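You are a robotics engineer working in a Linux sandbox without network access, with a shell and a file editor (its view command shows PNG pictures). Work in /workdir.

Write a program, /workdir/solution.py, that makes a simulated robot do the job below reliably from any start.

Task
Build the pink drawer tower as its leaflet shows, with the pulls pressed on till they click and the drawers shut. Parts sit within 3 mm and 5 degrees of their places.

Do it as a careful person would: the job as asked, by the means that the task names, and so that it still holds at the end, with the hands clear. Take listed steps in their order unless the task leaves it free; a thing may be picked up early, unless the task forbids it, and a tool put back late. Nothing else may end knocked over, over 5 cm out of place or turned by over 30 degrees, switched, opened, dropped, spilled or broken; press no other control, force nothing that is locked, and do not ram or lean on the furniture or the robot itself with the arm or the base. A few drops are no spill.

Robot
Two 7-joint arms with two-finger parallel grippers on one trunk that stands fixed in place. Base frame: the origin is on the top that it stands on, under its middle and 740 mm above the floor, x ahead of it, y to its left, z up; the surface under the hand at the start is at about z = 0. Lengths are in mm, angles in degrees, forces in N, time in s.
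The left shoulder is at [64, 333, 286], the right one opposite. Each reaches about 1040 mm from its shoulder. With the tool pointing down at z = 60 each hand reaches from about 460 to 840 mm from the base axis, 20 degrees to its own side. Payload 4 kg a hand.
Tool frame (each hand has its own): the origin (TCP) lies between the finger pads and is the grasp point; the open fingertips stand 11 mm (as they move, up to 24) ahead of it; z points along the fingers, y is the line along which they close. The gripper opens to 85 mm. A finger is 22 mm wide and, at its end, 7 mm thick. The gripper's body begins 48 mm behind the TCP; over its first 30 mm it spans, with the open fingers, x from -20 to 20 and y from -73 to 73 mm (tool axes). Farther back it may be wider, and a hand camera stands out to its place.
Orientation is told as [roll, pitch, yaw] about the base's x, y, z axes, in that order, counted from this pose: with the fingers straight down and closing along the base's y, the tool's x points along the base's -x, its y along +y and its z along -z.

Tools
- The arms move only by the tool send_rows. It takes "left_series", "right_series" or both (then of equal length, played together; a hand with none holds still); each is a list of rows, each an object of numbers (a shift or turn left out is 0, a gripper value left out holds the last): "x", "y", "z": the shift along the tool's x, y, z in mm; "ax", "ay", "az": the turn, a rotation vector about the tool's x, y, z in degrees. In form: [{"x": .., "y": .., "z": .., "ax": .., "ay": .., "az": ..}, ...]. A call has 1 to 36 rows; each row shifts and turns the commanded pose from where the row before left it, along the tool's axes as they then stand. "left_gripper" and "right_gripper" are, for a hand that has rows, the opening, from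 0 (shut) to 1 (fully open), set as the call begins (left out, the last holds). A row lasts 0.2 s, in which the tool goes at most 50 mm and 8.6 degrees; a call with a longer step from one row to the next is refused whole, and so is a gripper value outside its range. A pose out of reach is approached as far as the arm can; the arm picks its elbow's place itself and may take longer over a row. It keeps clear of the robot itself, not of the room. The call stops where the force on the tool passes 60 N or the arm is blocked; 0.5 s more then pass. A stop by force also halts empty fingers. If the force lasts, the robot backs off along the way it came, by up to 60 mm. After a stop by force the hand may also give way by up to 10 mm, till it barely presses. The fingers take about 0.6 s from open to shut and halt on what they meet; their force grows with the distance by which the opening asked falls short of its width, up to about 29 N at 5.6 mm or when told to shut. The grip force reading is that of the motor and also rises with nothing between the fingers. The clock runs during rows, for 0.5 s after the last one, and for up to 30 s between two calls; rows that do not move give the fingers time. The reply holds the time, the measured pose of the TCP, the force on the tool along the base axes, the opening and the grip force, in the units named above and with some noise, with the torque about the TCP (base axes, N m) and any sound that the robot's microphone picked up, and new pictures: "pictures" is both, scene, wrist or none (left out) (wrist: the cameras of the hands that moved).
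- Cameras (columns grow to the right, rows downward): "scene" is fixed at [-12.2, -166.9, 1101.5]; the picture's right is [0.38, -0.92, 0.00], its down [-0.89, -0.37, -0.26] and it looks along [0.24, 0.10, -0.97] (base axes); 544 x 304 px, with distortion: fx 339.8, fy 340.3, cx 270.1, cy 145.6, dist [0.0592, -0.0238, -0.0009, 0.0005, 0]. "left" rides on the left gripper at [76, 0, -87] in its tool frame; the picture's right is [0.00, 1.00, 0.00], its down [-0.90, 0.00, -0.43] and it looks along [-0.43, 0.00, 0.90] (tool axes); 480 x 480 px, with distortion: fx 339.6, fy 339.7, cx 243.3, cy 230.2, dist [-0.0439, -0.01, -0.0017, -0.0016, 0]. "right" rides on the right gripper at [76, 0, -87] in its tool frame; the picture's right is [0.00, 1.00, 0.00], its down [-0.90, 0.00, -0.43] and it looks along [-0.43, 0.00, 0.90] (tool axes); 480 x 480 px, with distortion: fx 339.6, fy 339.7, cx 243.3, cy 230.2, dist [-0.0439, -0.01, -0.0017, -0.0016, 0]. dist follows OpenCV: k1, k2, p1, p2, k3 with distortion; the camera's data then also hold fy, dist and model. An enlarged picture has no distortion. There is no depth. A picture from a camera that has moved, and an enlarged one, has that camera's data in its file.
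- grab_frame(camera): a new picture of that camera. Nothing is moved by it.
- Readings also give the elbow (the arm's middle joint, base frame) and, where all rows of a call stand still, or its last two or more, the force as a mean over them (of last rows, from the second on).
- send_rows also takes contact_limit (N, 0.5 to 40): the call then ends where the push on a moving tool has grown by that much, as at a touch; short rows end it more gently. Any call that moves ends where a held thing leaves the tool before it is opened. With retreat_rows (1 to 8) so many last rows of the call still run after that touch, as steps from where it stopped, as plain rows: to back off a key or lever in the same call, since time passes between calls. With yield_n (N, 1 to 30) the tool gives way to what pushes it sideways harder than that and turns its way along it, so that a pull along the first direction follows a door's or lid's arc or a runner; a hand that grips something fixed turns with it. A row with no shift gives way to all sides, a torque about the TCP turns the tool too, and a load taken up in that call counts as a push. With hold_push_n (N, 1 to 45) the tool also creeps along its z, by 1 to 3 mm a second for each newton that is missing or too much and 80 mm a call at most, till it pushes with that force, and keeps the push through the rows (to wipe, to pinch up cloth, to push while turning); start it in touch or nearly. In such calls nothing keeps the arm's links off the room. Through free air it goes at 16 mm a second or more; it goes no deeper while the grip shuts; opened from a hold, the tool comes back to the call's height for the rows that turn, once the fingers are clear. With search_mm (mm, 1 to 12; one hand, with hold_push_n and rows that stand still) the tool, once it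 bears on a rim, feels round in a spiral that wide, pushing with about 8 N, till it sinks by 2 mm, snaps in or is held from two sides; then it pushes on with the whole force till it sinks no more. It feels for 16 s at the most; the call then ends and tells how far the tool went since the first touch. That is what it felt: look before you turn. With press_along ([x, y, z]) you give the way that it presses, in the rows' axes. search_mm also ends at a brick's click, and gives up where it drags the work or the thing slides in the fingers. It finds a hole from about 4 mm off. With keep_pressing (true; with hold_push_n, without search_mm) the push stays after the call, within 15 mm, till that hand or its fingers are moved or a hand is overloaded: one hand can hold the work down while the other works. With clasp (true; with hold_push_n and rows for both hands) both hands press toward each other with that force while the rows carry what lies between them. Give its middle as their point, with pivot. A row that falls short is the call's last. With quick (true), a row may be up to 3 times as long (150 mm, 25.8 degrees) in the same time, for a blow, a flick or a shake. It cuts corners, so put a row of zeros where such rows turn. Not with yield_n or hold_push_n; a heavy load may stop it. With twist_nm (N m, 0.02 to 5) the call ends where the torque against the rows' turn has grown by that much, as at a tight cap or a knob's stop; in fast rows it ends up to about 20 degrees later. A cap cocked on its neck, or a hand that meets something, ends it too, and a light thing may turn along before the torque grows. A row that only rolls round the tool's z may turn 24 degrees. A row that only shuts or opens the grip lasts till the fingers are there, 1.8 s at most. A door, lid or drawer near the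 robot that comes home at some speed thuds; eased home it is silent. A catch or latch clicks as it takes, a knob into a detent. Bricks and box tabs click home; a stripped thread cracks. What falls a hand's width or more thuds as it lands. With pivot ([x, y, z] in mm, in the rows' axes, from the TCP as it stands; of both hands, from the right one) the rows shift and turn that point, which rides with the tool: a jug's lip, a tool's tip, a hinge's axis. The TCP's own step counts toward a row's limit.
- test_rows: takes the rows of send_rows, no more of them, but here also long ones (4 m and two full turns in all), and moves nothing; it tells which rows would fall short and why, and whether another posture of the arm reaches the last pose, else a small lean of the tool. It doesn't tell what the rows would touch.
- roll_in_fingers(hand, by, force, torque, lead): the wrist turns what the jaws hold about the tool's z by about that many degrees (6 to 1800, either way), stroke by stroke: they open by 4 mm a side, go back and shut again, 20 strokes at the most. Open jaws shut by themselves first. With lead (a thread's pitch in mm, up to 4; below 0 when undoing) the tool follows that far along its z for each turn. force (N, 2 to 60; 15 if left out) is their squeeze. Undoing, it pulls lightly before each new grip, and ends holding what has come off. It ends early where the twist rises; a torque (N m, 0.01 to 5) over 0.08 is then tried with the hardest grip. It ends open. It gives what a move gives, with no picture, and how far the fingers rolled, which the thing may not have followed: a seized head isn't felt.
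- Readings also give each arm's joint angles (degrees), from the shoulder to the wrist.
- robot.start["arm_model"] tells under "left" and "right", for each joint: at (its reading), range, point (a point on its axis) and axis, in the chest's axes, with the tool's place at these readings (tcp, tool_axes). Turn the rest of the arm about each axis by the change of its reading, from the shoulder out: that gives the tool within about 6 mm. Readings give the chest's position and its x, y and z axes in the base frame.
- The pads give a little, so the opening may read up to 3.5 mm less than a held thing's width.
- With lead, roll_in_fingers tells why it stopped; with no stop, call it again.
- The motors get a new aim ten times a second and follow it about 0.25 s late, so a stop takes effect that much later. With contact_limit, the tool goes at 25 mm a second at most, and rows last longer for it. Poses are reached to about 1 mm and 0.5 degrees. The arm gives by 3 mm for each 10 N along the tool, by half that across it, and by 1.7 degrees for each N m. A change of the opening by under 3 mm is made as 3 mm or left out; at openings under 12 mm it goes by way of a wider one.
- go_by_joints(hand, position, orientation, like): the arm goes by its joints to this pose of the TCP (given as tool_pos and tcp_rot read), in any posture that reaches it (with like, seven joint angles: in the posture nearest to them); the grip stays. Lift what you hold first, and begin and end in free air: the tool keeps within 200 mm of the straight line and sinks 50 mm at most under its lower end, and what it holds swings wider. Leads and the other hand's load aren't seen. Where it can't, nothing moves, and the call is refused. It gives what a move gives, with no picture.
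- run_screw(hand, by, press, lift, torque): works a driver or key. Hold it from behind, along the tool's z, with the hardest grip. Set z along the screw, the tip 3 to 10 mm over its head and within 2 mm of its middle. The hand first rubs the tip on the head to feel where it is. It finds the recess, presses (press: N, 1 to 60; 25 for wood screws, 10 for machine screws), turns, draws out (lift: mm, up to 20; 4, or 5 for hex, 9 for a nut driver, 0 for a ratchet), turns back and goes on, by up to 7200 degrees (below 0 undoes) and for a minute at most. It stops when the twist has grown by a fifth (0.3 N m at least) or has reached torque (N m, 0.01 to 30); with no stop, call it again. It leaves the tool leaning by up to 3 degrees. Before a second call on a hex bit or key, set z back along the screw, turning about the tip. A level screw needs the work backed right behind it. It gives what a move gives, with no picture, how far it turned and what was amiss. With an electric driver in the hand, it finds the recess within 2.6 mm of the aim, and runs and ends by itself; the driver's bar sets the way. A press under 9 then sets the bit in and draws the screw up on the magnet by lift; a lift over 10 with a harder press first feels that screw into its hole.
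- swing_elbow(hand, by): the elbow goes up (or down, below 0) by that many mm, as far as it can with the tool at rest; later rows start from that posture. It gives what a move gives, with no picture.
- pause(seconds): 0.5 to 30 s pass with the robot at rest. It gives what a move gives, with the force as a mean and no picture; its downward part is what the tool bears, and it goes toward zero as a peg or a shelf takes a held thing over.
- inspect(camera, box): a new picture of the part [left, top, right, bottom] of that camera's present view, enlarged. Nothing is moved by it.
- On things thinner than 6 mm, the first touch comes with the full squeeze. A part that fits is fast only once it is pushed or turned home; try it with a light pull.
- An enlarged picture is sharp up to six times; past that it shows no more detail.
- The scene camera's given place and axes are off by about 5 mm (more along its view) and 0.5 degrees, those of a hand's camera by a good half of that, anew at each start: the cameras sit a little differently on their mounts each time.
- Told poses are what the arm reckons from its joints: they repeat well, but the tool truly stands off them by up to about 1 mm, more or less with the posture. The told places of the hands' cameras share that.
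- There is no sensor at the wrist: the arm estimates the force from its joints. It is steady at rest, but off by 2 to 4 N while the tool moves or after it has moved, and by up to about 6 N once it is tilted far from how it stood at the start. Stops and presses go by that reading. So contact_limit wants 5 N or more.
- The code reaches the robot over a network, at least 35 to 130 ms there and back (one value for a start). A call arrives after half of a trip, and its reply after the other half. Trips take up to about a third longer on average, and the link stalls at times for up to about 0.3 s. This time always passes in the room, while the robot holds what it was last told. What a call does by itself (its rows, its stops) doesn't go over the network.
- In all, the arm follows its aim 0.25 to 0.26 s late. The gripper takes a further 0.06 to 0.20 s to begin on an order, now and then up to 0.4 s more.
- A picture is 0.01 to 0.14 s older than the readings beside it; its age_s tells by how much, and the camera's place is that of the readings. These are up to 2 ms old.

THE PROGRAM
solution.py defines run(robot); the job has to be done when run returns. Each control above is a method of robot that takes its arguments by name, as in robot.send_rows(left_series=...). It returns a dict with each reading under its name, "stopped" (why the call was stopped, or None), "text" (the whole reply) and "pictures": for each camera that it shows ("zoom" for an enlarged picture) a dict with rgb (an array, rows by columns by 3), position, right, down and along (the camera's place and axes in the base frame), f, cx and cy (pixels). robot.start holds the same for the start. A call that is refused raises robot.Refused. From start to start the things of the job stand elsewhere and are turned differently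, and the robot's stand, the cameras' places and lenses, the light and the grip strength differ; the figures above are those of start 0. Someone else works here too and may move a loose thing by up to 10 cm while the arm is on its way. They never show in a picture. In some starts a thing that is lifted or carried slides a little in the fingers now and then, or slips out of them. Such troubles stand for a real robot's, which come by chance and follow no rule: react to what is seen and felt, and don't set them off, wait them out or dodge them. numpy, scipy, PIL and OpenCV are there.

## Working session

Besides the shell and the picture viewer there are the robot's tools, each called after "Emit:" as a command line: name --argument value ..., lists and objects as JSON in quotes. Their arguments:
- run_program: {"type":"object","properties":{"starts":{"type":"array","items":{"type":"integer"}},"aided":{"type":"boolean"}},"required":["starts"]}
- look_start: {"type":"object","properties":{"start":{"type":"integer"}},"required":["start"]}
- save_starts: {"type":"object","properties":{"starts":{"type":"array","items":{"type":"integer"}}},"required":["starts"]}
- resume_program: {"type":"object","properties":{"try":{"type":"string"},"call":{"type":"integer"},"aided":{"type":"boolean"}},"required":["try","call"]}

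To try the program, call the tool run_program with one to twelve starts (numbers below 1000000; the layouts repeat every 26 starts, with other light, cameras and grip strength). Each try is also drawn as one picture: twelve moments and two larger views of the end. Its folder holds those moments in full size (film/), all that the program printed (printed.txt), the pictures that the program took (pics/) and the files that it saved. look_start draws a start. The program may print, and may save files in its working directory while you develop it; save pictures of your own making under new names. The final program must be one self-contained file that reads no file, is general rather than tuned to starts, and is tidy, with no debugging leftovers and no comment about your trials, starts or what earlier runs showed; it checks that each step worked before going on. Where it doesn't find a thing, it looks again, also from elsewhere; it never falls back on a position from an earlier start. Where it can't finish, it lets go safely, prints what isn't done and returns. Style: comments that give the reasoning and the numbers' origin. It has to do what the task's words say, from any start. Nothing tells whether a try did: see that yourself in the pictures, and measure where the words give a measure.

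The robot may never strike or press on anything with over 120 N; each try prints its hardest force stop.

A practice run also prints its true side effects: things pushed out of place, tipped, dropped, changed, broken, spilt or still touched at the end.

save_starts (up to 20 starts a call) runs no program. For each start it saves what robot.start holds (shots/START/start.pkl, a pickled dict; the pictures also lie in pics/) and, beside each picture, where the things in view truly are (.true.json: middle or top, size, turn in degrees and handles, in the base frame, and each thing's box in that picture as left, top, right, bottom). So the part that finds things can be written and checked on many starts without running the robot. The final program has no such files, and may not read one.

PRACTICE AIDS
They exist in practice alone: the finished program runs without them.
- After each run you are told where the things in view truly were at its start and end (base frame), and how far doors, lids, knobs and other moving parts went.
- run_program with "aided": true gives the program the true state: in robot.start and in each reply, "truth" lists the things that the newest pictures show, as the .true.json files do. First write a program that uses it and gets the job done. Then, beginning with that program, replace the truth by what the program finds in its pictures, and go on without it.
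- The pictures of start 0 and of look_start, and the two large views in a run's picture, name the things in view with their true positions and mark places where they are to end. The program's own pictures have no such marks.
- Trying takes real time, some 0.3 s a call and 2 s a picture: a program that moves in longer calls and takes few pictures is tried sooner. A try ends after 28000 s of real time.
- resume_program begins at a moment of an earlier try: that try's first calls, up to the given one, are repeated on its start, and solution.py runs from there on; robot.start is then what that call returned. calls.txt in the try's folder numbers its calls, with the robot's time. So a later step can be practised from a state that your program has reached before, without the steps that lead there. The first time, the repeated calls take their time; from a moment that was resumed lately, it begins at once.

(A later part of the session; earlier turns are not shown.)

Emit:
run_program --starts '[12,13,14,15,16,17,19,20,22,23,24,25]'

```text
start 12: the program ran to its end; ended at 79 s after 66 calls; force stops 0; side effects: none; picture: runs/010_start12/film.png
truly, at the start (base frame, mm): tower base middle [250.0, -64.0, 9.0], turned 84.0 degrees; side wall middle [229.0, 89.0, 33.0], turned -89.0 degrees; side wall middle [228.0, 129.0, 33.0], turned -89.0 degrees; tower drawer middle [295.0, -181.0, 15.0], turned -97.0 degrees; drawer divider middle [392.0, -330.0, 17.0], turned -84.0 degrees; tower shelf middle [428.0, 145.0, 9.0], turned 117.0 degrees; side wall middle [227.0, 169.0, 33.0], turned -89.0 degrees; side wall middle [226.0, 209.0, 33.0], turned -89.0 degrees; tower drawer middle [210.0, -316.0, 15.0], turned -96.0 degrees; drawer divider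 middle [435.0, -326.0, 17.0], turned -84.0 degrees; tower shelf middle [391.0, 349.0, 9.0], turned 86.0 degrees; side wall middle [225.0, 249.0, 33.0], turned -89.0 degrees; side wall middle [224.0, 289.0, 33.0], turned -89.0 degrees; tower drawer middle [450.0, -203.0, 15.0], turned 69.0 degrees; drawer divider middle [479.0, -321.0, 17.0], turned -84.0 degrees; tower top middle [413.0, -54.0, 8.0], turned -93.0 degrees
truly, at the end (base frame, mm): tower base middle [250.0, -64.0, 9.0], turned 84.0 degrees; side wall middle [229.0, 89.0, 33.0], turned -89.0 degrees; side wall middle [228.0, 129.0, 33.0], turned -89.0 degrees; tower drawer middle [295.0, -181.0, 15.0], turned -97.0 degrees; drawer divider middle [392.0, -330.0, 17.0], turned -84.0 degrees; tower shelf middle [428.0, 145.0, 9.0], turned 117.0 degrees; side wall middle [227.0, 169.0, 33.0], turned -89.0 degrees; side wall middle [226.0, 209.0, 33.0], turned -89.0 degrees; tower drawer middle [210.0, -316.0, 15.0], turned -96.0 degrees; drawer divider middle [435.0, -326.0, 17.0], turned -84.0 degrees; tower shelf middle [391.0, 349.0, 9.0], turned 86.0 degrees; side wall middle [225.0, 249.0, 33.0], turned -89.0 degrees; side wall middle [224.0, 289.0, 33.0], turned -89.0 degrees; tower drawer middle [450.0, -203.0, 15.0], turned 69.0 degrees; drawer divider middle [479.0, -321.0, 17.0], turned -84.0 degrees; tower top middle [413.0, -54.0, 8.0], turned -93.0 degrees

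start 13: the program ran to its end; ended at 75 s after 66 calls; force stops 0; side effects: none; picture: runs/010_start13/film.png
truly, at the start (base frame, mm): tower base middle [291.0, -50.0, 9.0], turned -95.0 degrees; side wall middle [199.0, 46.0, 33.0], turned -94.0 degrees; side wall middle [202.0, 86.0, 33.0], turned -94.0 degrees; tower drawer middle [123.0, -81.0, 15.0], turned -103.0 degrees; drawer divider middle [400.0, -317.0, 17.0], turned -87.0 degrees; tower shelf middle [383.0, 88.0, 9.0], turned -81.0 degrees; side wall middle [204.0, 126.0, 33.0], turned -94.0 degrees; side wall middle [207.0, 166.0, 33.0], turned -94.0 degrees; tower drawer middle [159.0, -217.0, 15.0], turned -93.0 degrees; drawer divider middle [444.0, -315.0, 17.0], turned -87.0 degrees; tower shelf middle [537.0, 255.0, 9.0], turned 8.0 degrees; side wall middle [209.0, 206.0, 33.0], turned -94.0 degrees; side wall middle [211.0, 246.0, 33.0], turned -94.0 degrees; tower drawer middle [468.0, -189.0, 15.0], turned -96.0 degrees; drawer divider middle [488.0, -313.0, 17.0], turned -87.0 degrees; tower top middle [461.0, -69.0, 8.0], turned -84.0 degrees
truly, at the end (base frame, mm): tower base middle [291.0, -50.0, 9.0], turned -95.0 degrees; side wall middle [199.0, 46.0, 33.0], turned -94.0 degrees; side wall middle [202.0, 86.0, 33.0], turned -94.0 degrees; tower drawer middle [123.0, -81.0, 15.0], turned -103.0 degrees; drawer divider middle [400.0, -317.0, 17.0], turned -87.0 degrees; tower shelf middle [383.0, 88.0, 9.0], turned -81.0 degrees; side wall middle [204.0, 126.0, 33.0], turned -94.0 degrees; side wall middle [207.0, 166.0, 33.0], turned -94.0 degrees; tower drawer middle [159.0, -217.0, 15.0], turned -93.0 degrees; drawer divider middle [444.0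, -315.0, 17.0], turned -87.0 degrees; tower shelf middle [537.0, 255.0, 9.0], turned 8.0 degrees; side wall middle [209.0, 206.0, 33.0], turned -94.0 degrees; side wall middle [211.0, 246.0, 33.0], turned -94.0 degrees; tower drawer middle [468.0, -189.0, 15.0], turned -96.0 degrees; drawer divider middle [488.0, -313.0, 17.0], turned -87.0 degrees; tower top middle [461.0, -69.0, 8.0], turned -84.0 degrees

start 14: the program ran to its end; ended at 73 s after 66 calls; force stops 0; side effects: none; picture: runs/010_start14/film.png
truly, at the start (base frame, mm): tower base middle [333.0, -55.0, 9.0], turned -156.0 degrees; side wall middle [284.0, 90.0, 33.0], turned -94.0 degrees; side wall middle [287.0, 130.0, 33.0], turned -94.0 degrees; tower drawer middle [148.0, -152.0, 15.0], turned -33.0 degrees; drawer divider middle [411.0, -324.0, 17.0], turned -90.0 degrees; tower shelf middle [444.0, 114.0, 9.0], turned 158.0 degrees; side wall middle [289.0, 170.0, 33.0], turned -94.0 degrees; side wall middle [292.0, 210.0, 33.0], turned -94.0 degrees; tower drawer middle [232.0, -311.0, 15.0], turned 69.0 degrees; drawer divider middle [455.0, -324.0, 17.0], turned -90.0 degrees; tower shelf middle [458.0, 309.0, 9.0], turned 50.0 degrees; side wall middle [295.0, 250.0, 33.0], turned -94.0 degrees; side wall middle [297.0, 290.0, 33.0], turned -94.0 degrees; tower drawer middle [386.0, -206.0, 15.0], turned -89.0 degrees; drawer divider middle [499.0, -324.0, 17.0], turned -90.0 degrees; tower top middle [480.0, -52.0, 8.0], turned -90.0 degrees
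truly, at the end (base frame, mm): tower base middle [333.0, -55.0, 9.0], turned -156.0 degrees; side wall middle [284.0, 90.0, 33.0], turned -94.0 degrees; side wall middle [287.0, 130.0, 33.0], turned -94.0 degrees; tower drawer middle [148.0, -152.0, 15.0], turned -33.0 degrees; drawer divider middle [411.0, -324.0, 17.0], turned -90.0 degrees; tower shelf middle [444.0, 114.0, 9.0], turned 158.0 degrees; side wall middle [289.0, 170.0, 33.0], turned -94.0 degrees; side wall middle [292.0, 210.0, 33.0], turned -94.0 degrees; tower drawer middle [232.0, -311.0, 15.0], turned 69.0 degrees; drawer divider middle [455.0, -324.0, 17.0], turned -90.0 degrees; tower shelf middle [458.0, 309.0, 9.0], turned 50.0 degrees; side wall middle [295.0, 250.0, 33.0], turned -94.0 degrees; side wall middle [297.0, 290.0, 33.0], turned -94.0 degrees; tower drawer middle [386.0, -206.0, 15.0], turned -89.0 degrees; drawer divider middle [499.0, -324.0, 17.0], turned -90.0 degrees; tower top middle [480.0, -52.0, 8.0], turned -90.0 degrees

start 15: the program ran to its end; ended at 93 s after 72 calls; force stops 1, the hardest at 64 N; side effects: none; picture: runs/010_start15/film.png
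truly, at the start (base frame, mm): tower base middle [346.0, 5.0, 9.0], turned -90.0 degrees; side wall middle [287.0, 140.0, 33.0], turned -80.0 degrees; side wall middle [279.0, 179.0, 33.0], turned -80.0 degrees; tower drawer middle [184.0, -95.0, 15.0], turned 150.0 degrees; drawer divider middle [411.0, -274.0, 17.0], turned -90.0 degrees; tower shelf middle [447.0, 169.0, 9.0], turned -87.0 degrees; side wall middle [272.0, 219.0, 33.0], turned -80.0 degrees; side wall middle [265.0, 258.0, 33.0], turned -80.0 degrees; tower drawer middle [243.0, -250.0, 15.0], turned -92.0 degrees; drawer divider middle [455.0, -274.0, 17.0], turned -90.0 degrees; tower shelf middle [547.0, 314.0, 9.0], turned 168.0 degrees; side wall middle [258.0, 297.0, 33.0], turned -80.0 degrees; side wall middle [251.0, 337.0, 33.0], turned -80.0 degrees; tower drawer middle [435.0, -150.0, 15.0], turned 2.0 degrees; drawer divider middle [499.0, -274.0, 17.0], turned -90.0 degrees; tower top middle [480.0, -2.0, 8.0], turned -90.0 degrees
truly, at the end (base frame, mm): tower base middle [346.0, 5.0, 9.0], turned -90.0 degrees; side wall middle [287.0, 140.0, 33.0], turned -80.0 degrees; side wall middle [279.0, 179.0, 33.0], turned -80.0 degrees; tower drawer middle [184.0, -95.0, 15.0], turned 150.0 degrees; drawer divider middle [411.0, -274.0, 17.0], turned -90.0 degrees; tower shelf middle [447.0, 169.0, 9.0], turned -87.0 degrees; side wall middle [272.0, 219.0, 33.0], turned -80.0 degrees; side wall middle [265.0, 258.0, 33.0], turned -80.0 degrees; tower drawer middle [243.0, -250.0, 15.0], turned -92.0 degrees; drawer divider middle [455.0, -274.0, 17.0], turned -90.0 degrees; tower shelf middle [547.0, 314.0, 9.0], turned 168.0 degrees; side wall middle [258.0, 297.0, 33.0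], turned -80.0 degrees; side wall middle [251.0, 337.0, 33.0], turned -80.0 degrees; tower drawer middle [435.0, -150.0, 15.0], turned 2.0 degrees; drawer divider middle [499.0, -274.0, 17.0], turned -90.0 degrees; tower top middle [480.0, -2.0, 8.0], turned -90.0 degrees
stopped in row 6 (right hand): the force on the tool passed its limit at 64 N (the readings are from after the stop); the commanded pose is now the measured one

start 16: the program ran to its end; ended at 76 s after 66 calls; force stops 0; side effects: none; picture: runs/010_start16/film.png
truly, at the start (base frame, mm): tower base middle [296.0, -38.0, 9.0], turned -70.0 degrees; side wall middle [319.0, 93.0, 33.0], turned -85.0 degrees; side wall middle [315.0, 133.0, 33.0], turned -85.0 degrees; tower drawer middle [225.0, -190.0, 15.0], turned -117.0 degrees; drawer divider middle [402.0, -334.0, 17.0], turned -88.0 degrees; tower shelf middle [460.0, 94.0, 9.0], turned -95.0 degrees; side wall middle [311.0, 173.0, 33.0], turned -85.0 degrees; side wall middle [308.0, 212.0, 33.0], turned -85.0 degrees; tower drawer middle [205.0, -315.0, 15.0], turned -84.0 degrees; drawer divider middle [446.0, -332.0, 17.0], turned -88.0 degrees; tower shelf middle [522.0, 309.0, 9.0], turned -21.0 degrees; side wall middle [304.0, 252.0, 33.0], turned -85.0 degrees; side wall middle [301.0, 292.0, 33.0], turned -85.0 degrees; tower drawer middle [444.0, -211.0, 15.0], turned -99.0 degrees; drawer divider middle [490.0, -331.0, 17.0], turned -88.0 degrees; tower top middle [452.0, -82.0, 8.0], turned 88.0 degrees
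truly, at the end (base frame, mm): tower base middle [296.0, -38.0, 9.0], turned -70.0 degrees; side wall middle [319.0, 93.0, 33.0], turned -85.0 degrees; side wall middle [315.0, 133.0, 33.0], turned -85.0 degrees; tower drawer middle [225.0, -190.0, 15.0], turned -117.0 degrees; drawer divider middle [402.0, -334.0, 17.0], turned -88.0 degrees; tower shelf middle [460.0, 94.0, 9.0], turned -95.0 degrees; side wall middle [311.0, 173.0, 33.0], turned -85.0 degrees; side wall middle [308.0, 212.0, 33.0], turned -85.0 degrees; tower drawer middle [205.0, -315.0, 15.0], turned -84.0 degrees; drawer divider middle [446.0, -332.0, 17.0], turned -88.0 degrees; tower shelf middle [522.0, 309.0, 9.0], turned -21.0 degrees; tower drawer middle [444.0, -211.0, 15.0], turned -99.0 degrees; drawer divider middle [490.0, -331.0, 17.0], turned -88.0 degrees; tower top middle [452.0, -82.0, 8.0], turned 88.0 degrees; brush cup middle [333.0, -360.0, 24.0], turned 174.0 degrees; drawer pull middle [180.0, -400.0, 6.0], turned 98.0 degrees

start 17: the program ran to its end; ended at 102 s after 73 calls; force stops 0; side effects: none; picture: runs/010_start17/film.png
truly, at the start (base frame, mm): tower base middle [207.0, -31.0, 9.0], turned 45.0 degrees; side wall middle [229.0, 79.0, 33.0], turned -91.0 degrees; side wall middle [230.0, 119.0, 33.0], turned -91.0 degrees; tower drawer middle [155.0, -184.0, 15.0], turned -103.0 degrees; drawer divider middle [363.0, -325.0, 17.0], turned -91.0 degrees; tower shelf middle [391.0, 130.0, 9.0], turned -100.0 degrees; side wall middle [231.0, 159.0, 33.0], turned -91.0 degrees; side wall middle [231.0, 199.0, 33.0], turned -91.0 degrees; tower drawer middle [233.0, -295.0, 15.0], turned -88.0 degrees; drawer divider middle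 [407.0, -325.0, 17.0], turned -91.0 degrees; tower shelf middle [461.0, 293.0, 9.0], turned 24.0 degrees; side wall middle [232.0, 239.0, 33.0], turned -91.0 degrees; side wall middle [233.0, 279.0, 33.0], turned -91.0 degrees; tower drawer middle [375.0, -213.0, 15.0], turned -81.0 degrees; drawer divider middle [451.0, -326.0, 17.0], turned -91.0 degrees; tower top middle [385.0, -89.0, 8.0], turned -89.0 degrees
truly, at the end (base frame, mm): tower base middle [207.0, -31.0, 9.0], turned 45.0 degrees; side wall middle [229.0, 79.0, 33.0], turned -91.0 degrees; side wall middle [230.0, 119.0, 33.0], turned -91.0 degrees; tower drawer middle [155.0, -184.0, 15.0], turned -103.0 degrees; drawer divider middle [363.0, -325.0, 17.0], turned -91.0 degrees; tower shelf middle [391.0, 130.0, 9.0], turned -100.0 degrees; side wall middle [231.0, 159.0, 33.0], turned -91.0 degrees; side wall middle [231.0, 199.0, 33.0], turned -91.0 degrees; tower drawer middle [233.0, -295.0, 15.0], turned -88.0 degrees; drawer divider middle [407.0, -325.0, 17.0], turned -91.0 degrees; tower shelf middle [461.0, 293.0, 9.0], turned 24.0 degrees; side wall middle [232.0, 239.0, 33.0], turned -91.0 degrees; side wall middle [233.0, 279.0, 33.0], turned -91.0 degrees; tower drawer middle [375.0, -213.0, 15.0], turned -81.0 degrees; drawer divider middle [451.0, -326.0, 17.0], turned -91.0 degrees; tower top middle [385.0, -89.0, 8.0], turned -89.0 degrees

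start 19: the program ran to its end; ended at 77 s after 66 calls; force stops 0; side effects: none; picture: runs/010_start19/film.png
truly, at the start (base frame, mm): tower base middle [288.0, -78.0, 9.0], turned 0.0 degrees; side wall middle [257.0, 33.0, 33.0], turned -73.0 degrees; side wall middle [245.0, 72.0, 33.0], turned -73.0 degrees; tower drawer middle [261.0, -200.0, 15.0], turned -80.0 degrees; drawer divider middle [419.0, -316.0, 17.0], turned -91.0 degrees; tower shelf middle [413.0, 132.0, 9.0], turned 129.0 degrees; side wall middle [234.0, 110.0, 33.0], turned -73.0 degrees; side wall middle [222.0, 148.0, 33.0], turned -73.0 degrees; tower drawer middle [278.0, -320.0, 15.0], turned 90.0 degrees; drawer divider middle [463.0, -317.0, 17.0], turned -91.0 degrees; tower shelf middle [544.0, 295.0, 9.0], turned 157.0 degrees; side wall middle [211.0, 187.0, 33.0], turned -73.0 degrees; side wall middle [199.0, 225.0, 33.0], turned -73.0 degrees; tower drawer middle [436.0, -207.0, 15.0], turned -91.0 degrees; drawer divider middle [507.0, -318.0, 17.0], turned -91.0 degrees; tower top middle [441.0, -78.0, 8.0], turned -83.0 degrees
truly, at the end (base frame, mm): tower base middle [288.0, -78.0, 9.0], turned 0.0 degrees; side wall middle [257.0, 33.0, 33.0], turned -73.0 degrees; side wall middle [245.0, 72.0, 33.0], turned -73.0 degrees; tower drawer middle [261.0, -200.0, 15.0], turned -80.0 degrees; drawer divider middle [419.0, -316.0, 17.0], turned -91.0 degrees; tower shelf middle [413.0, 132.0, 9.0], turned 129.0 degrees; side wall middle [234.0, 110.0, 33.0], turned -73.0 degrees; side wall middle [222.0, 148.0, 33.0], turned -73.0 degrees; tower drawer middle [278.0, -320.0, 15.0], turned 90.0 degrees; drawer divider middle [463.0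, -317.0, 17.0], turned -91.0 degrees; tower shelf middle [544.0, 295.0, 9.0], turned 157.0 degrees; side wall middle [211.0, 187.0, 33.0], turned -73.0 degrees; side wall middle [199.0, 225.0, 33.0], turned -73.0 degrees; tower drawer middle [436.0, -207.0, 15.0], turned -91.0 degrees; drawer divider middle [507.0, -318.0, 17.0], turned -91.0 degrees; tower top middle [441.0, -78.0, 8.0], turned -83.0 degrees

start 20: the program ran to its end; ended at 93 s after 74 calls; force stops 1, the hardest at 68 N; side effects: none; picture: runs/010_start20/film.png
truly, at the start (base frame, mm): tower base middle [298.0, -46.0, 9.0], turned 98.0 degrees; side wall middle [223.0, 91.0, 33.0], turned -111.0 degrees; side wall middle [238.0, 128.0, 33.0], turned -111.0 degrees; tower drawer middle [294.0, -177.0, 15.0], turned -96.0 degrees; drawer divider middle [472.0, -341.0, 17.0], turned -96.0 degrees; tower shelf middle [456.0, 88.0, 9.0], turned -88.0 degrees; side wall middle [252.0, 165.0, 33.0], turned -111.0 degrees; side wall middle [267.0, 203.0, 33.0], turned -111.0 degrees; tower drawer middle [182.0, -299.0, 15.0], turned -89.0 degrees; drawer divider middle [516.0, -346.0, 17.0], turned -96.0 degrees; tower shelf middle [454.0, 270.0, 9.0], turned 13.0 degrees; side wall middle [281.0, 240.0, 33.0], turned -111.0 degrees; side wall middle [296.0, 277.0, 33.0], turned -111.0 degrees; tower drawer middle [427.0, -208.0, 15.0], turned -11.0 degrees; drawer divider middle [560.0, -351.0, 17.0], turned -96.0 degrees; tower top middle [476.0, -50.0, 8.0], turned -93.0 degrees
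truly, at the end (base frame, mm): tower base middle [298.0, -46.0, 9.0], turned 98.0 degrees; side wall middle [223.0, 91.0, 33.0], turned -111.0 degrees; side wall middle [238.0, 128.0, 33.0], turned -111.0 degrees; tower drawer middle [294.0, -177.0, 15.0], turned -96.0 degrees; drawer divider middle [472.0, -341.0, 17.0], turned -96.0 degrees; tower shelf middle [456.0, 88.0, 9.0], turned -88.0 degrees; side wall middle [252.0, 165.0, 33.0], turned -111.0 degrees; side wall middle [267.0, 203.0, 33.0], turned -111.0 degrees; tower drawer middle [182.0, -299.0, 15.0], turned -89.0 degrees; drawer divider middle [516.0, -346.0, 17.0], turned -96.0 degrees; tower shelf middle [454.0, 270.0, 9.0], turned 13.0 degrees; side wall middle [281.0, 240.0, 33.0], turned -111.0 degrees; side wall middle [296.0, 277.0, 33.0], turned -111.0 degrees; tower drawer middle [427.0, -208.0, 15.0], turned -11.0 degrees; drawer divider middle [560.0, -351.0, 17.0], turned -96.0 degrees; tower top middle [476.0, -50.0, 8.0], turned -93.0 degrees
stopped in row 6 (right hand): the force on the tool passed its limit at 68 N (the readings are from after the stop); the commanded pose is now the measured one

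start 22: the program ran to its end; ended at 79 s after 66 calls; force stops 0; side effects: none; picture: runs/010_start22/film.png
truly, at the start (base frame, mm): tower base middle [288.0, -39.0, 9.0], turned -137.0 degrees; side wall middle [191.0, 85.0, 33.0], turned -99.0 degrees; side wall middle [197.0, 124.0, 33.0], turned -99.0 degrees; tower drawer middle [290.0, -177.0, 15.0], turned -82.0 degrees; drawer divider middle [411.0, -324.0, 17.0], turned -90.0 degrees; tower shelf middle [468.0, 108.0, 9.0], turned 96.0 degrees; side wall middle [203.0, 164.0, 33.0], turned -99.0 degrees; side wall middle [210.0, 203.0, 33.0], turned -99.0 degrees; tower drawer middle [205.0, -302.0, 15.0], turned 73.0 degrees; drawer divider middle [455.0, -324.0, 17.0], turned -90.0 degrees; tower shelf middle [414.0, 255.0, 9.0], turned -62.0 degrees; side wall middle [216.0, 243.0, 33.0], turned -99.0 degrees; side wall middle [222.0, 282.0, 33.0], turned -99.0 degrees; tower drawer middle [462.0, -168.0, 15.0], turned 8.0 degrees; drawer divider middle [499.0, -324.0, 17.0], turned -90.0 degrees; tower top middle [461.0, -27.0, 8.0], turned -81.0 degrees
truly, at the end (base frame, mm): tower base middle [288.0, -39.0, 9.0], turned -137.0 degrees; side wall middle [191.0, 85.0, 33.0], turned -99.0 degrees; side wall middle [197.0, 124.0, 33.0], turned -99.0 degrees; tower drawer middle [290.0, -177.0, 15.0], turned -82.0 degrees; drawer divider middle [411.0, -324.0, 17.0], turned -90.0 degrees; tower shelf middle [468.0, 108.0, 9.0], turned 96.0 degrees; side wall middle [203.0, 164.0, 33.0], turned -99.0 degrees; side wall middle [210.0, 203.0, 33.0], turned -99.0 degrees; tower drawer middle [205.0, -302.0, 15.0], turned 73.0 degrees; drawer divider middle [455.0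, -324.0, 17.0], turned -90.0 degrees; tower shelf middle [414.0, 255.0, 9.0], turned -62.0 degrees; side wall middle [216.0, 243.0, 33.0], turned -99.0 degrees; side wall middle [222.0, 282.0, 33.0], turned -99.0 degrees; tower drawer middle [462.0, -168.0, 15.0], turned 8.0 degrees; drawer divider middle [499.0, -324.0, 17.0], turned -90.0 degrees; tower top middle [461.0, -27.0, 8.0], turned -81.0 degrees

start 23: the program ran to its end; ended at 79 s after 66 calls; force stops 0; side effects: none; picture: runs/010_start23/film.png
truly, at the start (base frame, mm): tower base middle [297.0, -29.0, 9.0], turned -167.0 degrees; side wall middle [233.0, 96.0, 33.0], turned -108.0 degrees; side wall middle [245.0, 134.0, 33.0], turned -108.0 degrees; tower drawer middle [239.0, -179.0, 15.0], turned -82.0 degrees; drawer divider middle [423.0, -341.0, 17.0], turned -87.0 degrees; tower shelf middle [460.0, 114.0, 9.0], turned -77.0 degrees; side wall middle [258.0, 172.0, 33.0], turned -108.0 degrees; side wall middle [270.0, 210.0, 33.0], turned -108.0 degrees; tower drawer middle [200.0, -296.0, 15.0], turned 97.0 degrees; drawer divider middle [467.0, -339.0, 17.0], turned -87.0 degrees; tower shelf middle [480.0, 312.0, 9.0], turned 131.0 degrees; side wall middle [282.0, 248.0, 33.0], turned -108.0 degrees; side wall middle [295.0, 286.0, 33.0], turned -108.0 degrees; tower drawer middle [451.0, -181.0, 15.0], turned -106.0 degrees; drawer divider middle [511.0, -337.0, 17.0], turned -87.0 degrees; tower top middle [473.0, -48.0, 8.0], turned -97.0 degrees
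truly, at the end (base frame, mm): tower base middle [297.0, -29.0, 9.0], turned -167.0 degrees; side wall middle [233.0, 96.0, 33.0], turned -108.0 degrees; side wall middle [245.0, 134.0, 33.0], turned -108.0 degrees; tower drawer middle [239.0, -179.0, 15.0], turned -82.0 degrees; drawer divider middle [423.0, -341.0, 17.0], turned -87.0 degrees; tower shelf middle [460.0, 114.0, 9.0], turned -77.0 degrees; side wall middle [258.0, 172.0, 33.0], turned -108.0 degrees; side wall middle [270.0, 210.0, 33.0], turned -108.0 degrees; tower drawer middle [200.0, -296.0, 15.0], turned 97.0 degrees; drawer divider middle [467.0, -339.0, 17.0], turned -87.0 degrees; tower shelf middle [480.0, 312.0, 9.0], turned 131.0 degrees; side wall middle [282.0, 248.0, 33.0], turned -108.0 degrees; side wall middle [295.0, 286.0, 33.0], turned -108.0 degrees; tower drawer middle [451.0, -181.0, 15.0], turned -106.0 degrees; drawer divider middle [511.0, -337.0, 17.0], turned -87.0 degrees; tower top middle [473.0, -48.0, 8.0], turned -97.0 degrees

start 24: the program ran to its end; ended at 76 s after 66 calls; force stops 0; side effects: none; picture: runs/010_start24/film.png
truly, at the start (base frame, mm): tower base middle [326.0, 26.0, 9.0], turned -92.0 degrees; side wall middle [183.0, 34.0, 33.0], turned -89.0 degrees; side wall middle [183.0, 74.0, 33.0], turned -89.0 degrees; tower drawer middle [235.0, -156.0, 15.0], turned 142.0 degrees; drawer divider middle [411.0, -324.0, 17.0], turned -90.0 degrees; tower shelf middle [402.0, 166.0, 9.0], turned -96.0 degrees; side wall middle [182.0, 114.0, 33.0], turned -89.0 degrees; side wall middle [181.0, 154.0, 33.0], turned -89.0 degrees; tower drawer middle [180.0, -323.0, 15.0], turned 165.0 degrees; drawer divider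 middle [455.0, -324.0, 17.0], turned -90.0 degrees; tower shelf middle [483.0, 317.0, 9.0], turned -137.0 degrees; side wall middle [181.0, 194.0, 33.0], turned -89.0 degrees; side wall middle [180.0, 234.0, 33.0], turned -89.0 degrees; tower drawer middle [387.0, -178.0, 15.0], turned -76.0 degrees; drawer divider middle [499.0, -324.0, 17.0], turned -90.0 degrees; tower top middle [462.0, -50.0, 8.0], turned -96.0 degrees
truly, at the end (base frame, mm): tower base middle [326.0, 26.0, 9.0], turned -92.0 degrees; side wall middle [183.0, 34.0, 33.0], turned -89.0 degrees; side wall middle [183.0, 74.0, 33.0], turned -89.0 degrees; tower drawer middle [235.0, -156.0, 15.0], turned 142.0 degrees; drawer divider middle [411.0, -324.0, 17.0], turned -90.0 degrees; tower shelf middle [402.0, 166.0, 9.0], turned -96.0 degrees; side wall middle [182.0, 114.0, 33.0], turned -89.0 degrees; side wall middle [181.0, 154.0, 33.0], turned -89.0 degrees; tower drawer middle [180.0, -323.0, 15.0], turned 165.0 degrees; drawer divider middle [455.0, -324.0, 17.0], turned -90.0 degrees; tower shelf middle [483.0, 317.0, 9.0], turned -137.0 degrees; side wall middle [181.0, 194.0, 33.0], turned -89.0 degrees; side wall middle [180.0, 234.0, 33.0], turned -89.0 degrees; tower drawer middle [387.0, -178.0, 15.0], turned -76.0 degrees; drawer divider middle [499.0, -324.0, 17.0], turned -90.0 degrees; tower top middle [462.0, -50.0, 8.0], turned -96.0 degrees

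start 25: the program ran to its end; ended at 101 s after 80 calls; force stops 0; side effects: none; picture: runs/010_start25/film.png
truly, at the start (base frame, mm): tower base middle [333.0, 280.0, 9.0], turned 90.0 degrees; side wall middle [302.0, 417.0, 33.0], turned -53.0 degrees; side wall middle [278.0, 449.0, 33.0], turned -53.0 degrees; tower drawer middle [235.0, 63.0, 15.0], turned 76.0 degrees; drawer divider middle [405.0, -16.0, 17.0], turned -84.0 degrees; tower shelf middle [468.0, 413.0, 9.0], turned -169.0 degrees; side wall middle [254.0, 481.0, 33.0], turned -53.0 degrees; side wall middle [229.0, 513.0, 33.0], turned -53.0 degrees; tower drawer middle [177.0, -75.0, 15.0], turned 72.0 degrees; drawer divider middle [449.0, -11.0, 17.0], turned -84.0 degrees; tower shelf middle [477.0, 569.0, 9.0], turned 108.0 degrees; side wall middle [205.0, 544.0, 33.0], turned -53.0 degrees; side wall middle [181.0, 576.0, 33.0], turned -53.0 degrees; tower drawer middle [446.0, 95.0, 15.0], turned -90.0 degrees; drawer divider middle [492.0, -6.0, 17.0], turned -84.0 degrees; tower top middle [473.0, 239.0, 8.0], turned -95.0 degrees
truly, at the end (base frame, mm): tower base middle [333.0, 280.0, 9.0], turned 90.0 degrees; side wall middle [302.0, 417.0, 33.0], turned -53.0 degrees; side wall middle [278.0, 449.0, 33.0], turned -53.0 degrees; tower drawer middle [235.0, 63.0, 15.0], turned 76.0 degrees; drawer divider middle [405.0, -16.0, 17.0], turned -84.0 degrees; tower shelf middle [468.0, 413.0, 9.0], turned -169.0 degrees; side wall middle [254.0, 481.0, 33.0], turned -53.0 degrees; side wall middle [229.0, 513.0, 33.0], turned -53.0 degrees; tower drawer middle [177.0, -75.0, 15.0], turned 72.0 degrees; drawer divider middle [449.0, -11.0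, 17.0], turned -84.0 degrees; tower shelf middle [477.0, 569.0, 9.0], turned 108.0 degrees; side wall middle [205.0, 544.0, 33.0], turned -53.0 degrees; side wall middle [181.0, 576.0, 33.0], turned -53.0 degrees; tower drawer middle [446.0, 95.0, 15.0], turned -90.0 degrees; drawer divider middle [492.0, -6.0, 17.0], turned -84.0 degrees; tower top middle [473.0, 239.0, 8.0], turned -95.0 degrees
```

```bash
cd /workdir && ls && wc -l src/*.py && cat src/00_head.py src/10_frames.py src/20_shapes.py
```

```text
build.sh
dev.py
explib.py
mont.py
pics
runs
shots
solution.py
src
start0
t1.py
t2.py
t3.py
tmp
    8 src/00_head.py
   78 src/10_frames.py
  197 src/20_shapes.py
  284 src/30_vision.py
  200 src/40_robot.py
  767 total
"""Builds the pink drawer tower."""
import itertools

import cv2
import numpy as np
from scipy import ndimage
from scipy.spatial.transform import Rotation


# ------------------------------------------------------------------ frames
# Poses are 4 x 4 matrices in the base frame; lengths in mm, angles in degrees.

X, Y, Z = np.eye(3)
DOWN = np.diag([-1.0, 1.0, -1.0, 1.0])  # the tool at roll = pitch = yaw = 0


def shift(x=0.0, y=0.0, z=0.0):
    T = np.eye(4)
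    T[:3, 3] = x, y, z
    return T


def turn(axis, degrees=1.0):
    T = np.eye(4)
    T[:3, :3] = Rotation.from_rotvec(np.asarray(axis, float) * degrees, degrees=True).as_matrix()
    return T


def flat(x, y, z=0.0, yaw=0.0):
    """The pose of something that stands level."""
    return shift(x, y, z) @ turn(Z, yaw)


def inv(T):
    out = np.eye(4)
    out[:3, :3] = T[:3, :3].T
    out[:3, 3] = -T[:3, :3].T @ T[:3, 3]
    return out


def apply(T, points):
    return np.asarray(points, float) @ T[:3, :3].T + T[:3, 3]


def rotvec(T):
    return Rotation.from_matrix(T[:3, :3]).as_rotvec(degrees=True)


def nudge(six):
    """A small motion from a shift and a rotation vector."""
    return shift(*six[:3]) @ turn(six[3:])


def six_of(T):
    return np.r_[T[:3, 3], rotvec(T)]


def tidy(T):
    """The same pose without the rounding errors of a long product."""
    return nudge(six_of(T))


def yaw_of(T):
    return np.degrees(np.arctan2(T[1, 0] - T[0, 1], T[0, 0] + T[1, 1]))


def tilt_of(T):
    return np.degrees(np.arccos(np.clip(T[2, 2], -1, 1)))


def wrap(degrees, period=360.0):
    return (degrees + period / 2) % period - period / 2


def norm(v):
    return np.linalg.norm(v, axis=-1)


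def unit(v):
    v = np.asarray(v, float)
    return v / np.maximum(norm(v), 1e-9)[..., None]


def dot(a, b):
    return np.sum(a * b, axis=-1)


# ------------------------------------------------------------------ the kit
# Each part has its origin under its middle, x across the tower and y towards its back.
# The sizes were measured on enlarged pictures of the parts.

PEG_X, PEG_Y = 45.0, 50.0
D = dict(base_t=8.0, plate_r=4.0, peg_r=3.0, base_peg=7.5, stop_w=35.8, stop_y=53.0, shelf_t=7.0, win_x=24.5, win_y0=-36.5, win_y1=32.5,
         hole_r=3.3, wall_h=35.0, tray_x=32.7, tray_y0=-44.0, tray_y1=-12.0, well_y=22.0, well_r=22.1, top_floor=5.0,
         dr_x=38.0, dr_y=54.0, dr_r=3.6, dr_t=2.8, lug_x=9.0, lug_y=-65.3, lug_z0=0.0, lug_z1=14.0, lug_hole=-60.0, lug_r=2.6,
         bevel=0.5, dr_bevel=0.85, wall_bevel=0.5,
         pull_x=13.0, pull_back=5.5, pull_front=-15.5, pull_h=10.5, pull_r=8.1, stem_r=2.5, stem=8.5, pull_bevel=0.75,
         cup_r=20.0, cup_h=45.0, cup_t=2.5)


def circle(x, y, r, n=24):
    a = np.arange(n) * 2 * np.pi / n
    return np.c_[x + r * np.cos(a), y + r * np.sin(a)]


def oblong(x0, x1, y0, y1, radii=(0, 0, 0, 0)):
    """Counter-clockwise outline from the corner (x1, y1) on, each corner with its own radius."""
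    out = []
    for k, ((sx, sy), r) in enumerate(zip(((1, 1), (-1, 1), (-1, -1), (1, -1)), np.broadcast_to(radii, 4))):
        a = np.radians(90 * k + np.linspace(0, 90, 7 if r else 1))
        out.append(np.c_[(x1 if sx > 0 else x0) - sx * r + r * np.cos(a), (y1 if sy > 0 else y0) - sy * r + r * np.sin(a)])
    return np.vstack(out)


class Shape:
    """A part as points on its edges, which are looked for in pictures, and as boxes,
    which hide edges and which the gripper has to clear."""

    def __init__(self, colour, spacing=2.5):
        self.colour, self.spacing = colour, spacing
        self.boxes = np.zeros((0, 2, 3))
        self.edges = np.zeros((0, 15))  # point, tangent, the two faces' normals, bevel, smooth, length

    def box(self, x0, x1, y0, y1, z0, z1):
        self.boxes = np.r_[self.boxes, [np.sort([[x0, y0, z0], [x1, y1, z1]], axis=0)]]

    def edge(self, a, b, n1, n2, bevel=0.0, smooth=False):
        a, b = np.asarray(a, float), np.asarray(b, float)
        n = max(1, int(round(norm(b - a) / self.spacing)))
        points = a + (np.arange(n)[:, None] + 0.5) / n * (b - a)
        rest = np.r_[unit(b - a), unit(n1), unit(n2), bevel, smooth, norm(b - a) / n]
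        self.edges = np.r_[self.edges, np.c_[points, np.tile(rest, (n, 1))]]

    @staticmethod
    def _sides(outline, hollow):
        ends = np.roll(outline, -1, axis=0)
        normals = unit(np.c_[ends[:, 1] - outline[:, 1], outline[:, 0] - ends[:, 0], np.zeros(len(ends))])
        return ends, -normals if hollow else normals

    def rim(self, outline, z, bevel=0.0, hollow=False, slopes=(90, 0)):
        """A level edge between two faces whose normals rise by `slopes` degrees."""
        ends, normals = self._sides(outline, hollow)
        for a, b, n in zip(outline, ends, normals):
            n1, n2 = (n * np.cos(s) + Z * np.sin(s) for s in np.radians(slopes))
            self.edge((*a, z), (*b, z), n1, n2, bevel)

    def flanks(self, outline, z0, z1, bevel=0.0):
        """Upright edges; those of a round flank show only as its outline."""
        _, normals = self._sides(outline, False)
        for a, n1, n2 in zip(outline, np.roll(normals, 1, axis=0), normals):
            smooth = n1 @ n2 > 0.7
            self.edge((*a, z0), (*a, z1), n1, n2, 0.0 if smooth else bevel, smooth)

    def prism(self, outline, z0, z1, bevel=0.0, foot=True):
        self.rim(outline, z1, bevel)
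        self.flanks(outline, z0, z1, bevel)
        if foot:
            self.rim(outline, z0, bevel, slopes=(-90, 0))

    def slab(self, x0, x1, y0, y1, z0, z1, r):
        """Boxes that fill an oblong with round corners."""
        self.box(x0 + r, x1 - r, y0, y1, z0, z1)
        self.box(x0, x1, y0 + r, y1 - r, z0, z1)

    def peg(self, x, y, z0, z1):
        r = D['peg_r']
        self.rim(circle(x, y, r - 1, 10), z1, slopes=(90, 45))
        self.rim(circle(x, y, r, 12), z1 - 1.5, slopes=(45, 0))
        self.flanks(circle(x, y, r, 24), z0, z1 - 1.5)
        self.box(x - 0.8 * r, x + 0.8 * r, y - 0.8 * r, y + 0.8 * r, z0, z1 - 0.5)

    def hole(self, x, y, z, r):
        self.rim(circle(x, y, r, 14), z - 1, hollow=True, slopes=(45, 0))
        self.rim(circle(x, y, r + 1, 14), z, hollow=True, slopes=(90, 45))

    def stop(self, z):
        w, y = D['stop_w'], D['stop_y']
        self.prism(oblong(-w, w, y, 56), z, z + 10, 0.3, foot=False)
        self.box(-w, w, y, 56, z, z + 10)


CORNERS = [(sx * PEG_X, sy * PEG_Y) for sx in (-1, 1) for sy in (-1, 1)]


def make_base():
    s, t = Shape('pink'), D['base_t']
    s.prism(oblong(-51, 51, -56, 56, D['plate_r']), 0, t, D['bevel'])
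    s.slab(-51, 51, -56, 56, 0, t, 3)
    s.stop(t)
    for x, y in CORNERS:
        s.peg(x, y, t, t + D['base_peg'])
    return s


def make_shelf():
    s, t, wx, y0, y1 = Shape('pink'), D['shelf_t'], D['win_x'], D['win_y0'], D['win_y1']
    s.prism(oblong(-51, 51, -56, 56, D['plate_r']), 0, t, D['bevel'])
    s.rim(oblong(-wx, wx, y0, y1), t, hollow=True)
    s.rim(oblong(-wx, wx, y0, y1), 0, hollow=True, slopes=(-90, 0))
    for k in (-1, 1):
        s.box(k * wx, k * 51, -53, 53, 0, t)
    s.box(-48, 48, -56, y0, 0, t)
    s.box(-48, 48, y1, 56, 0, t)
    s.stop(t)
    for x, y in CORNERS:
        s.hole(x, y, t, D['hole_r'])
    return s


def make_top():
    s = Shape('pink')
    tx, y0, y1 = D['tray_x'], D['tray_y0'], D['tray_y1']
    s.prism(oblong(-51, 51, -56, 56, D['plate_r']), 0, 16, D['bevel'])
    s.rim(oblong(-tx, tx, y0, y1), 16, hollow=True)
    s.rim(circle(0, D['well_y'], D['well_r'], 48), 16, hollow=True)
    s.slab(-51, 51, -56, 56, 0, D['top_floor'], 3)
    s.box(-48, 48, -56, y0, 0, 16)
    s.box(-48, 48, y1, D['well_y'] - D['well_r'], 0, 16)
    s.box(-48, 48, D['well_y'] + D['well_r'], 56, 0, 16)
    for k in (-1, 1):
        s.box(k * tx, k * 51, -53, 53, 0, 16)
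        s.box(k * D['well_r'], k * tx, y1, 53, 0, 16)
    for x, y in CORNERS:
        s.hole(x, y, 16, D['hole_r'])
    return s


def make_wall():
    s, h = Shape('pink'), D['wall_h']
    s.prism(oblong(-6, 6, -56, 56), 0, h, D['wall_bevel'])
    s.box(-6, 6, -56, 56, 0, h)
    for k in (-1, 1):
        s.peg(0, k * PEG_Y, h, 49)
        s.edge((-6, k * 44, h), (6, k * 44, h), Z, Z + 0.1 * Y)
    return s


def make_drawer():
    s = Shape('white')
    x, y, t = D['dr_x'], D['dr_y'], D['dr_t']
    s.prism(oblong(-x, x, -y, y, D['dr_r']), 0, 30, D['dr_bevel'])
    s.rim(oblong(t - x, x - t, t - y, y - t, D['dr_r'] - t), 30, 0.3, hollow=True)
    s.slab(-x, x, -y, y, 0, 2, 2)
    for k in (-1, 1):
        s.box(k * x, k * (x - t), 2 - y, y - 2, 0, 30)
        s.box(2 - x, x - 2, k * y, k * (y - t), 0, 30)
    s.prism(oblong(-D['lug_x'], D['lug_x'], D['lug_y'], 1 - y), D['lug_z0'], D['lug_z1'], 0.5)
    s.box(-D['lug_x'], D['lug_x'], D['lug_y'], -y, D['lug_z0'], D['lug_z1'])
    s.hole(0, D['lug_hole'], D['lug_z1'], D['lug_r'])
    return s


def make_divider():
    s = Shape('yellow')
    s.prism(oblong(-34.5, 34.5, -1.5, 1.5), 0, 25, 0.2)
    s.box(-34.5, 34.5, -1.5, 1.5, 0, 25)
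    return s


def make_pull():
    """The origin is where the stem leaves the underside."""
    s, x, r = Shape('teal', 1.0), D['pull_x'], D['pull_r']
    s.prism(oblong(-x, x, D['pull_front'], D['pull_back'], (0, 0, r, r)), 0, D['pull_h'], D['pull_bevel'])
    s.box(-x, x, D['pull_front'] + r / 2, D['pull_back'], 0, D['pull_h'])
    s.box(r / 2 - x, x - r / 2, D['pull_front'] + 0.6, D['pull_back'], 0, D['pull_h'])
    s.flanks(circle(0, 0, D['stem_r']), 0.7 - D['stem'], 0)
    s.rim(circle(0, 0, D['stem_r'], 12), 0.5 - D['stem'], 0.5, slopes=(-90, 0))
    s.box(-1.7, 1.7, -1.7, 1.7, -D['stem'], 0)
    return s


def make_cup():
    s, r, h = Shape('teal'), D['cup_r'], D['cup_h']
    s.prism(circle(0, 0, r, 48), 0, h, 0.5)
    s.rim(circle(0, 0, r - D['cup_t'], 48), h, 0.5, hollow=True)
    for a in np.radians((20, 45, 70)):
        s.box(-r * np.cos(a), r * np.cos(a), -r * np.sin(a), r * np.sin(a), 0, h - 1)
    return s


SHAPES = dict(base=make_base(), wall=make_wall(), drawer=make_drawer(), pull=make_pull(),
              divider=make_divider(), shelf=make_shelf(), top=make_top(), cup=make_cup())
```

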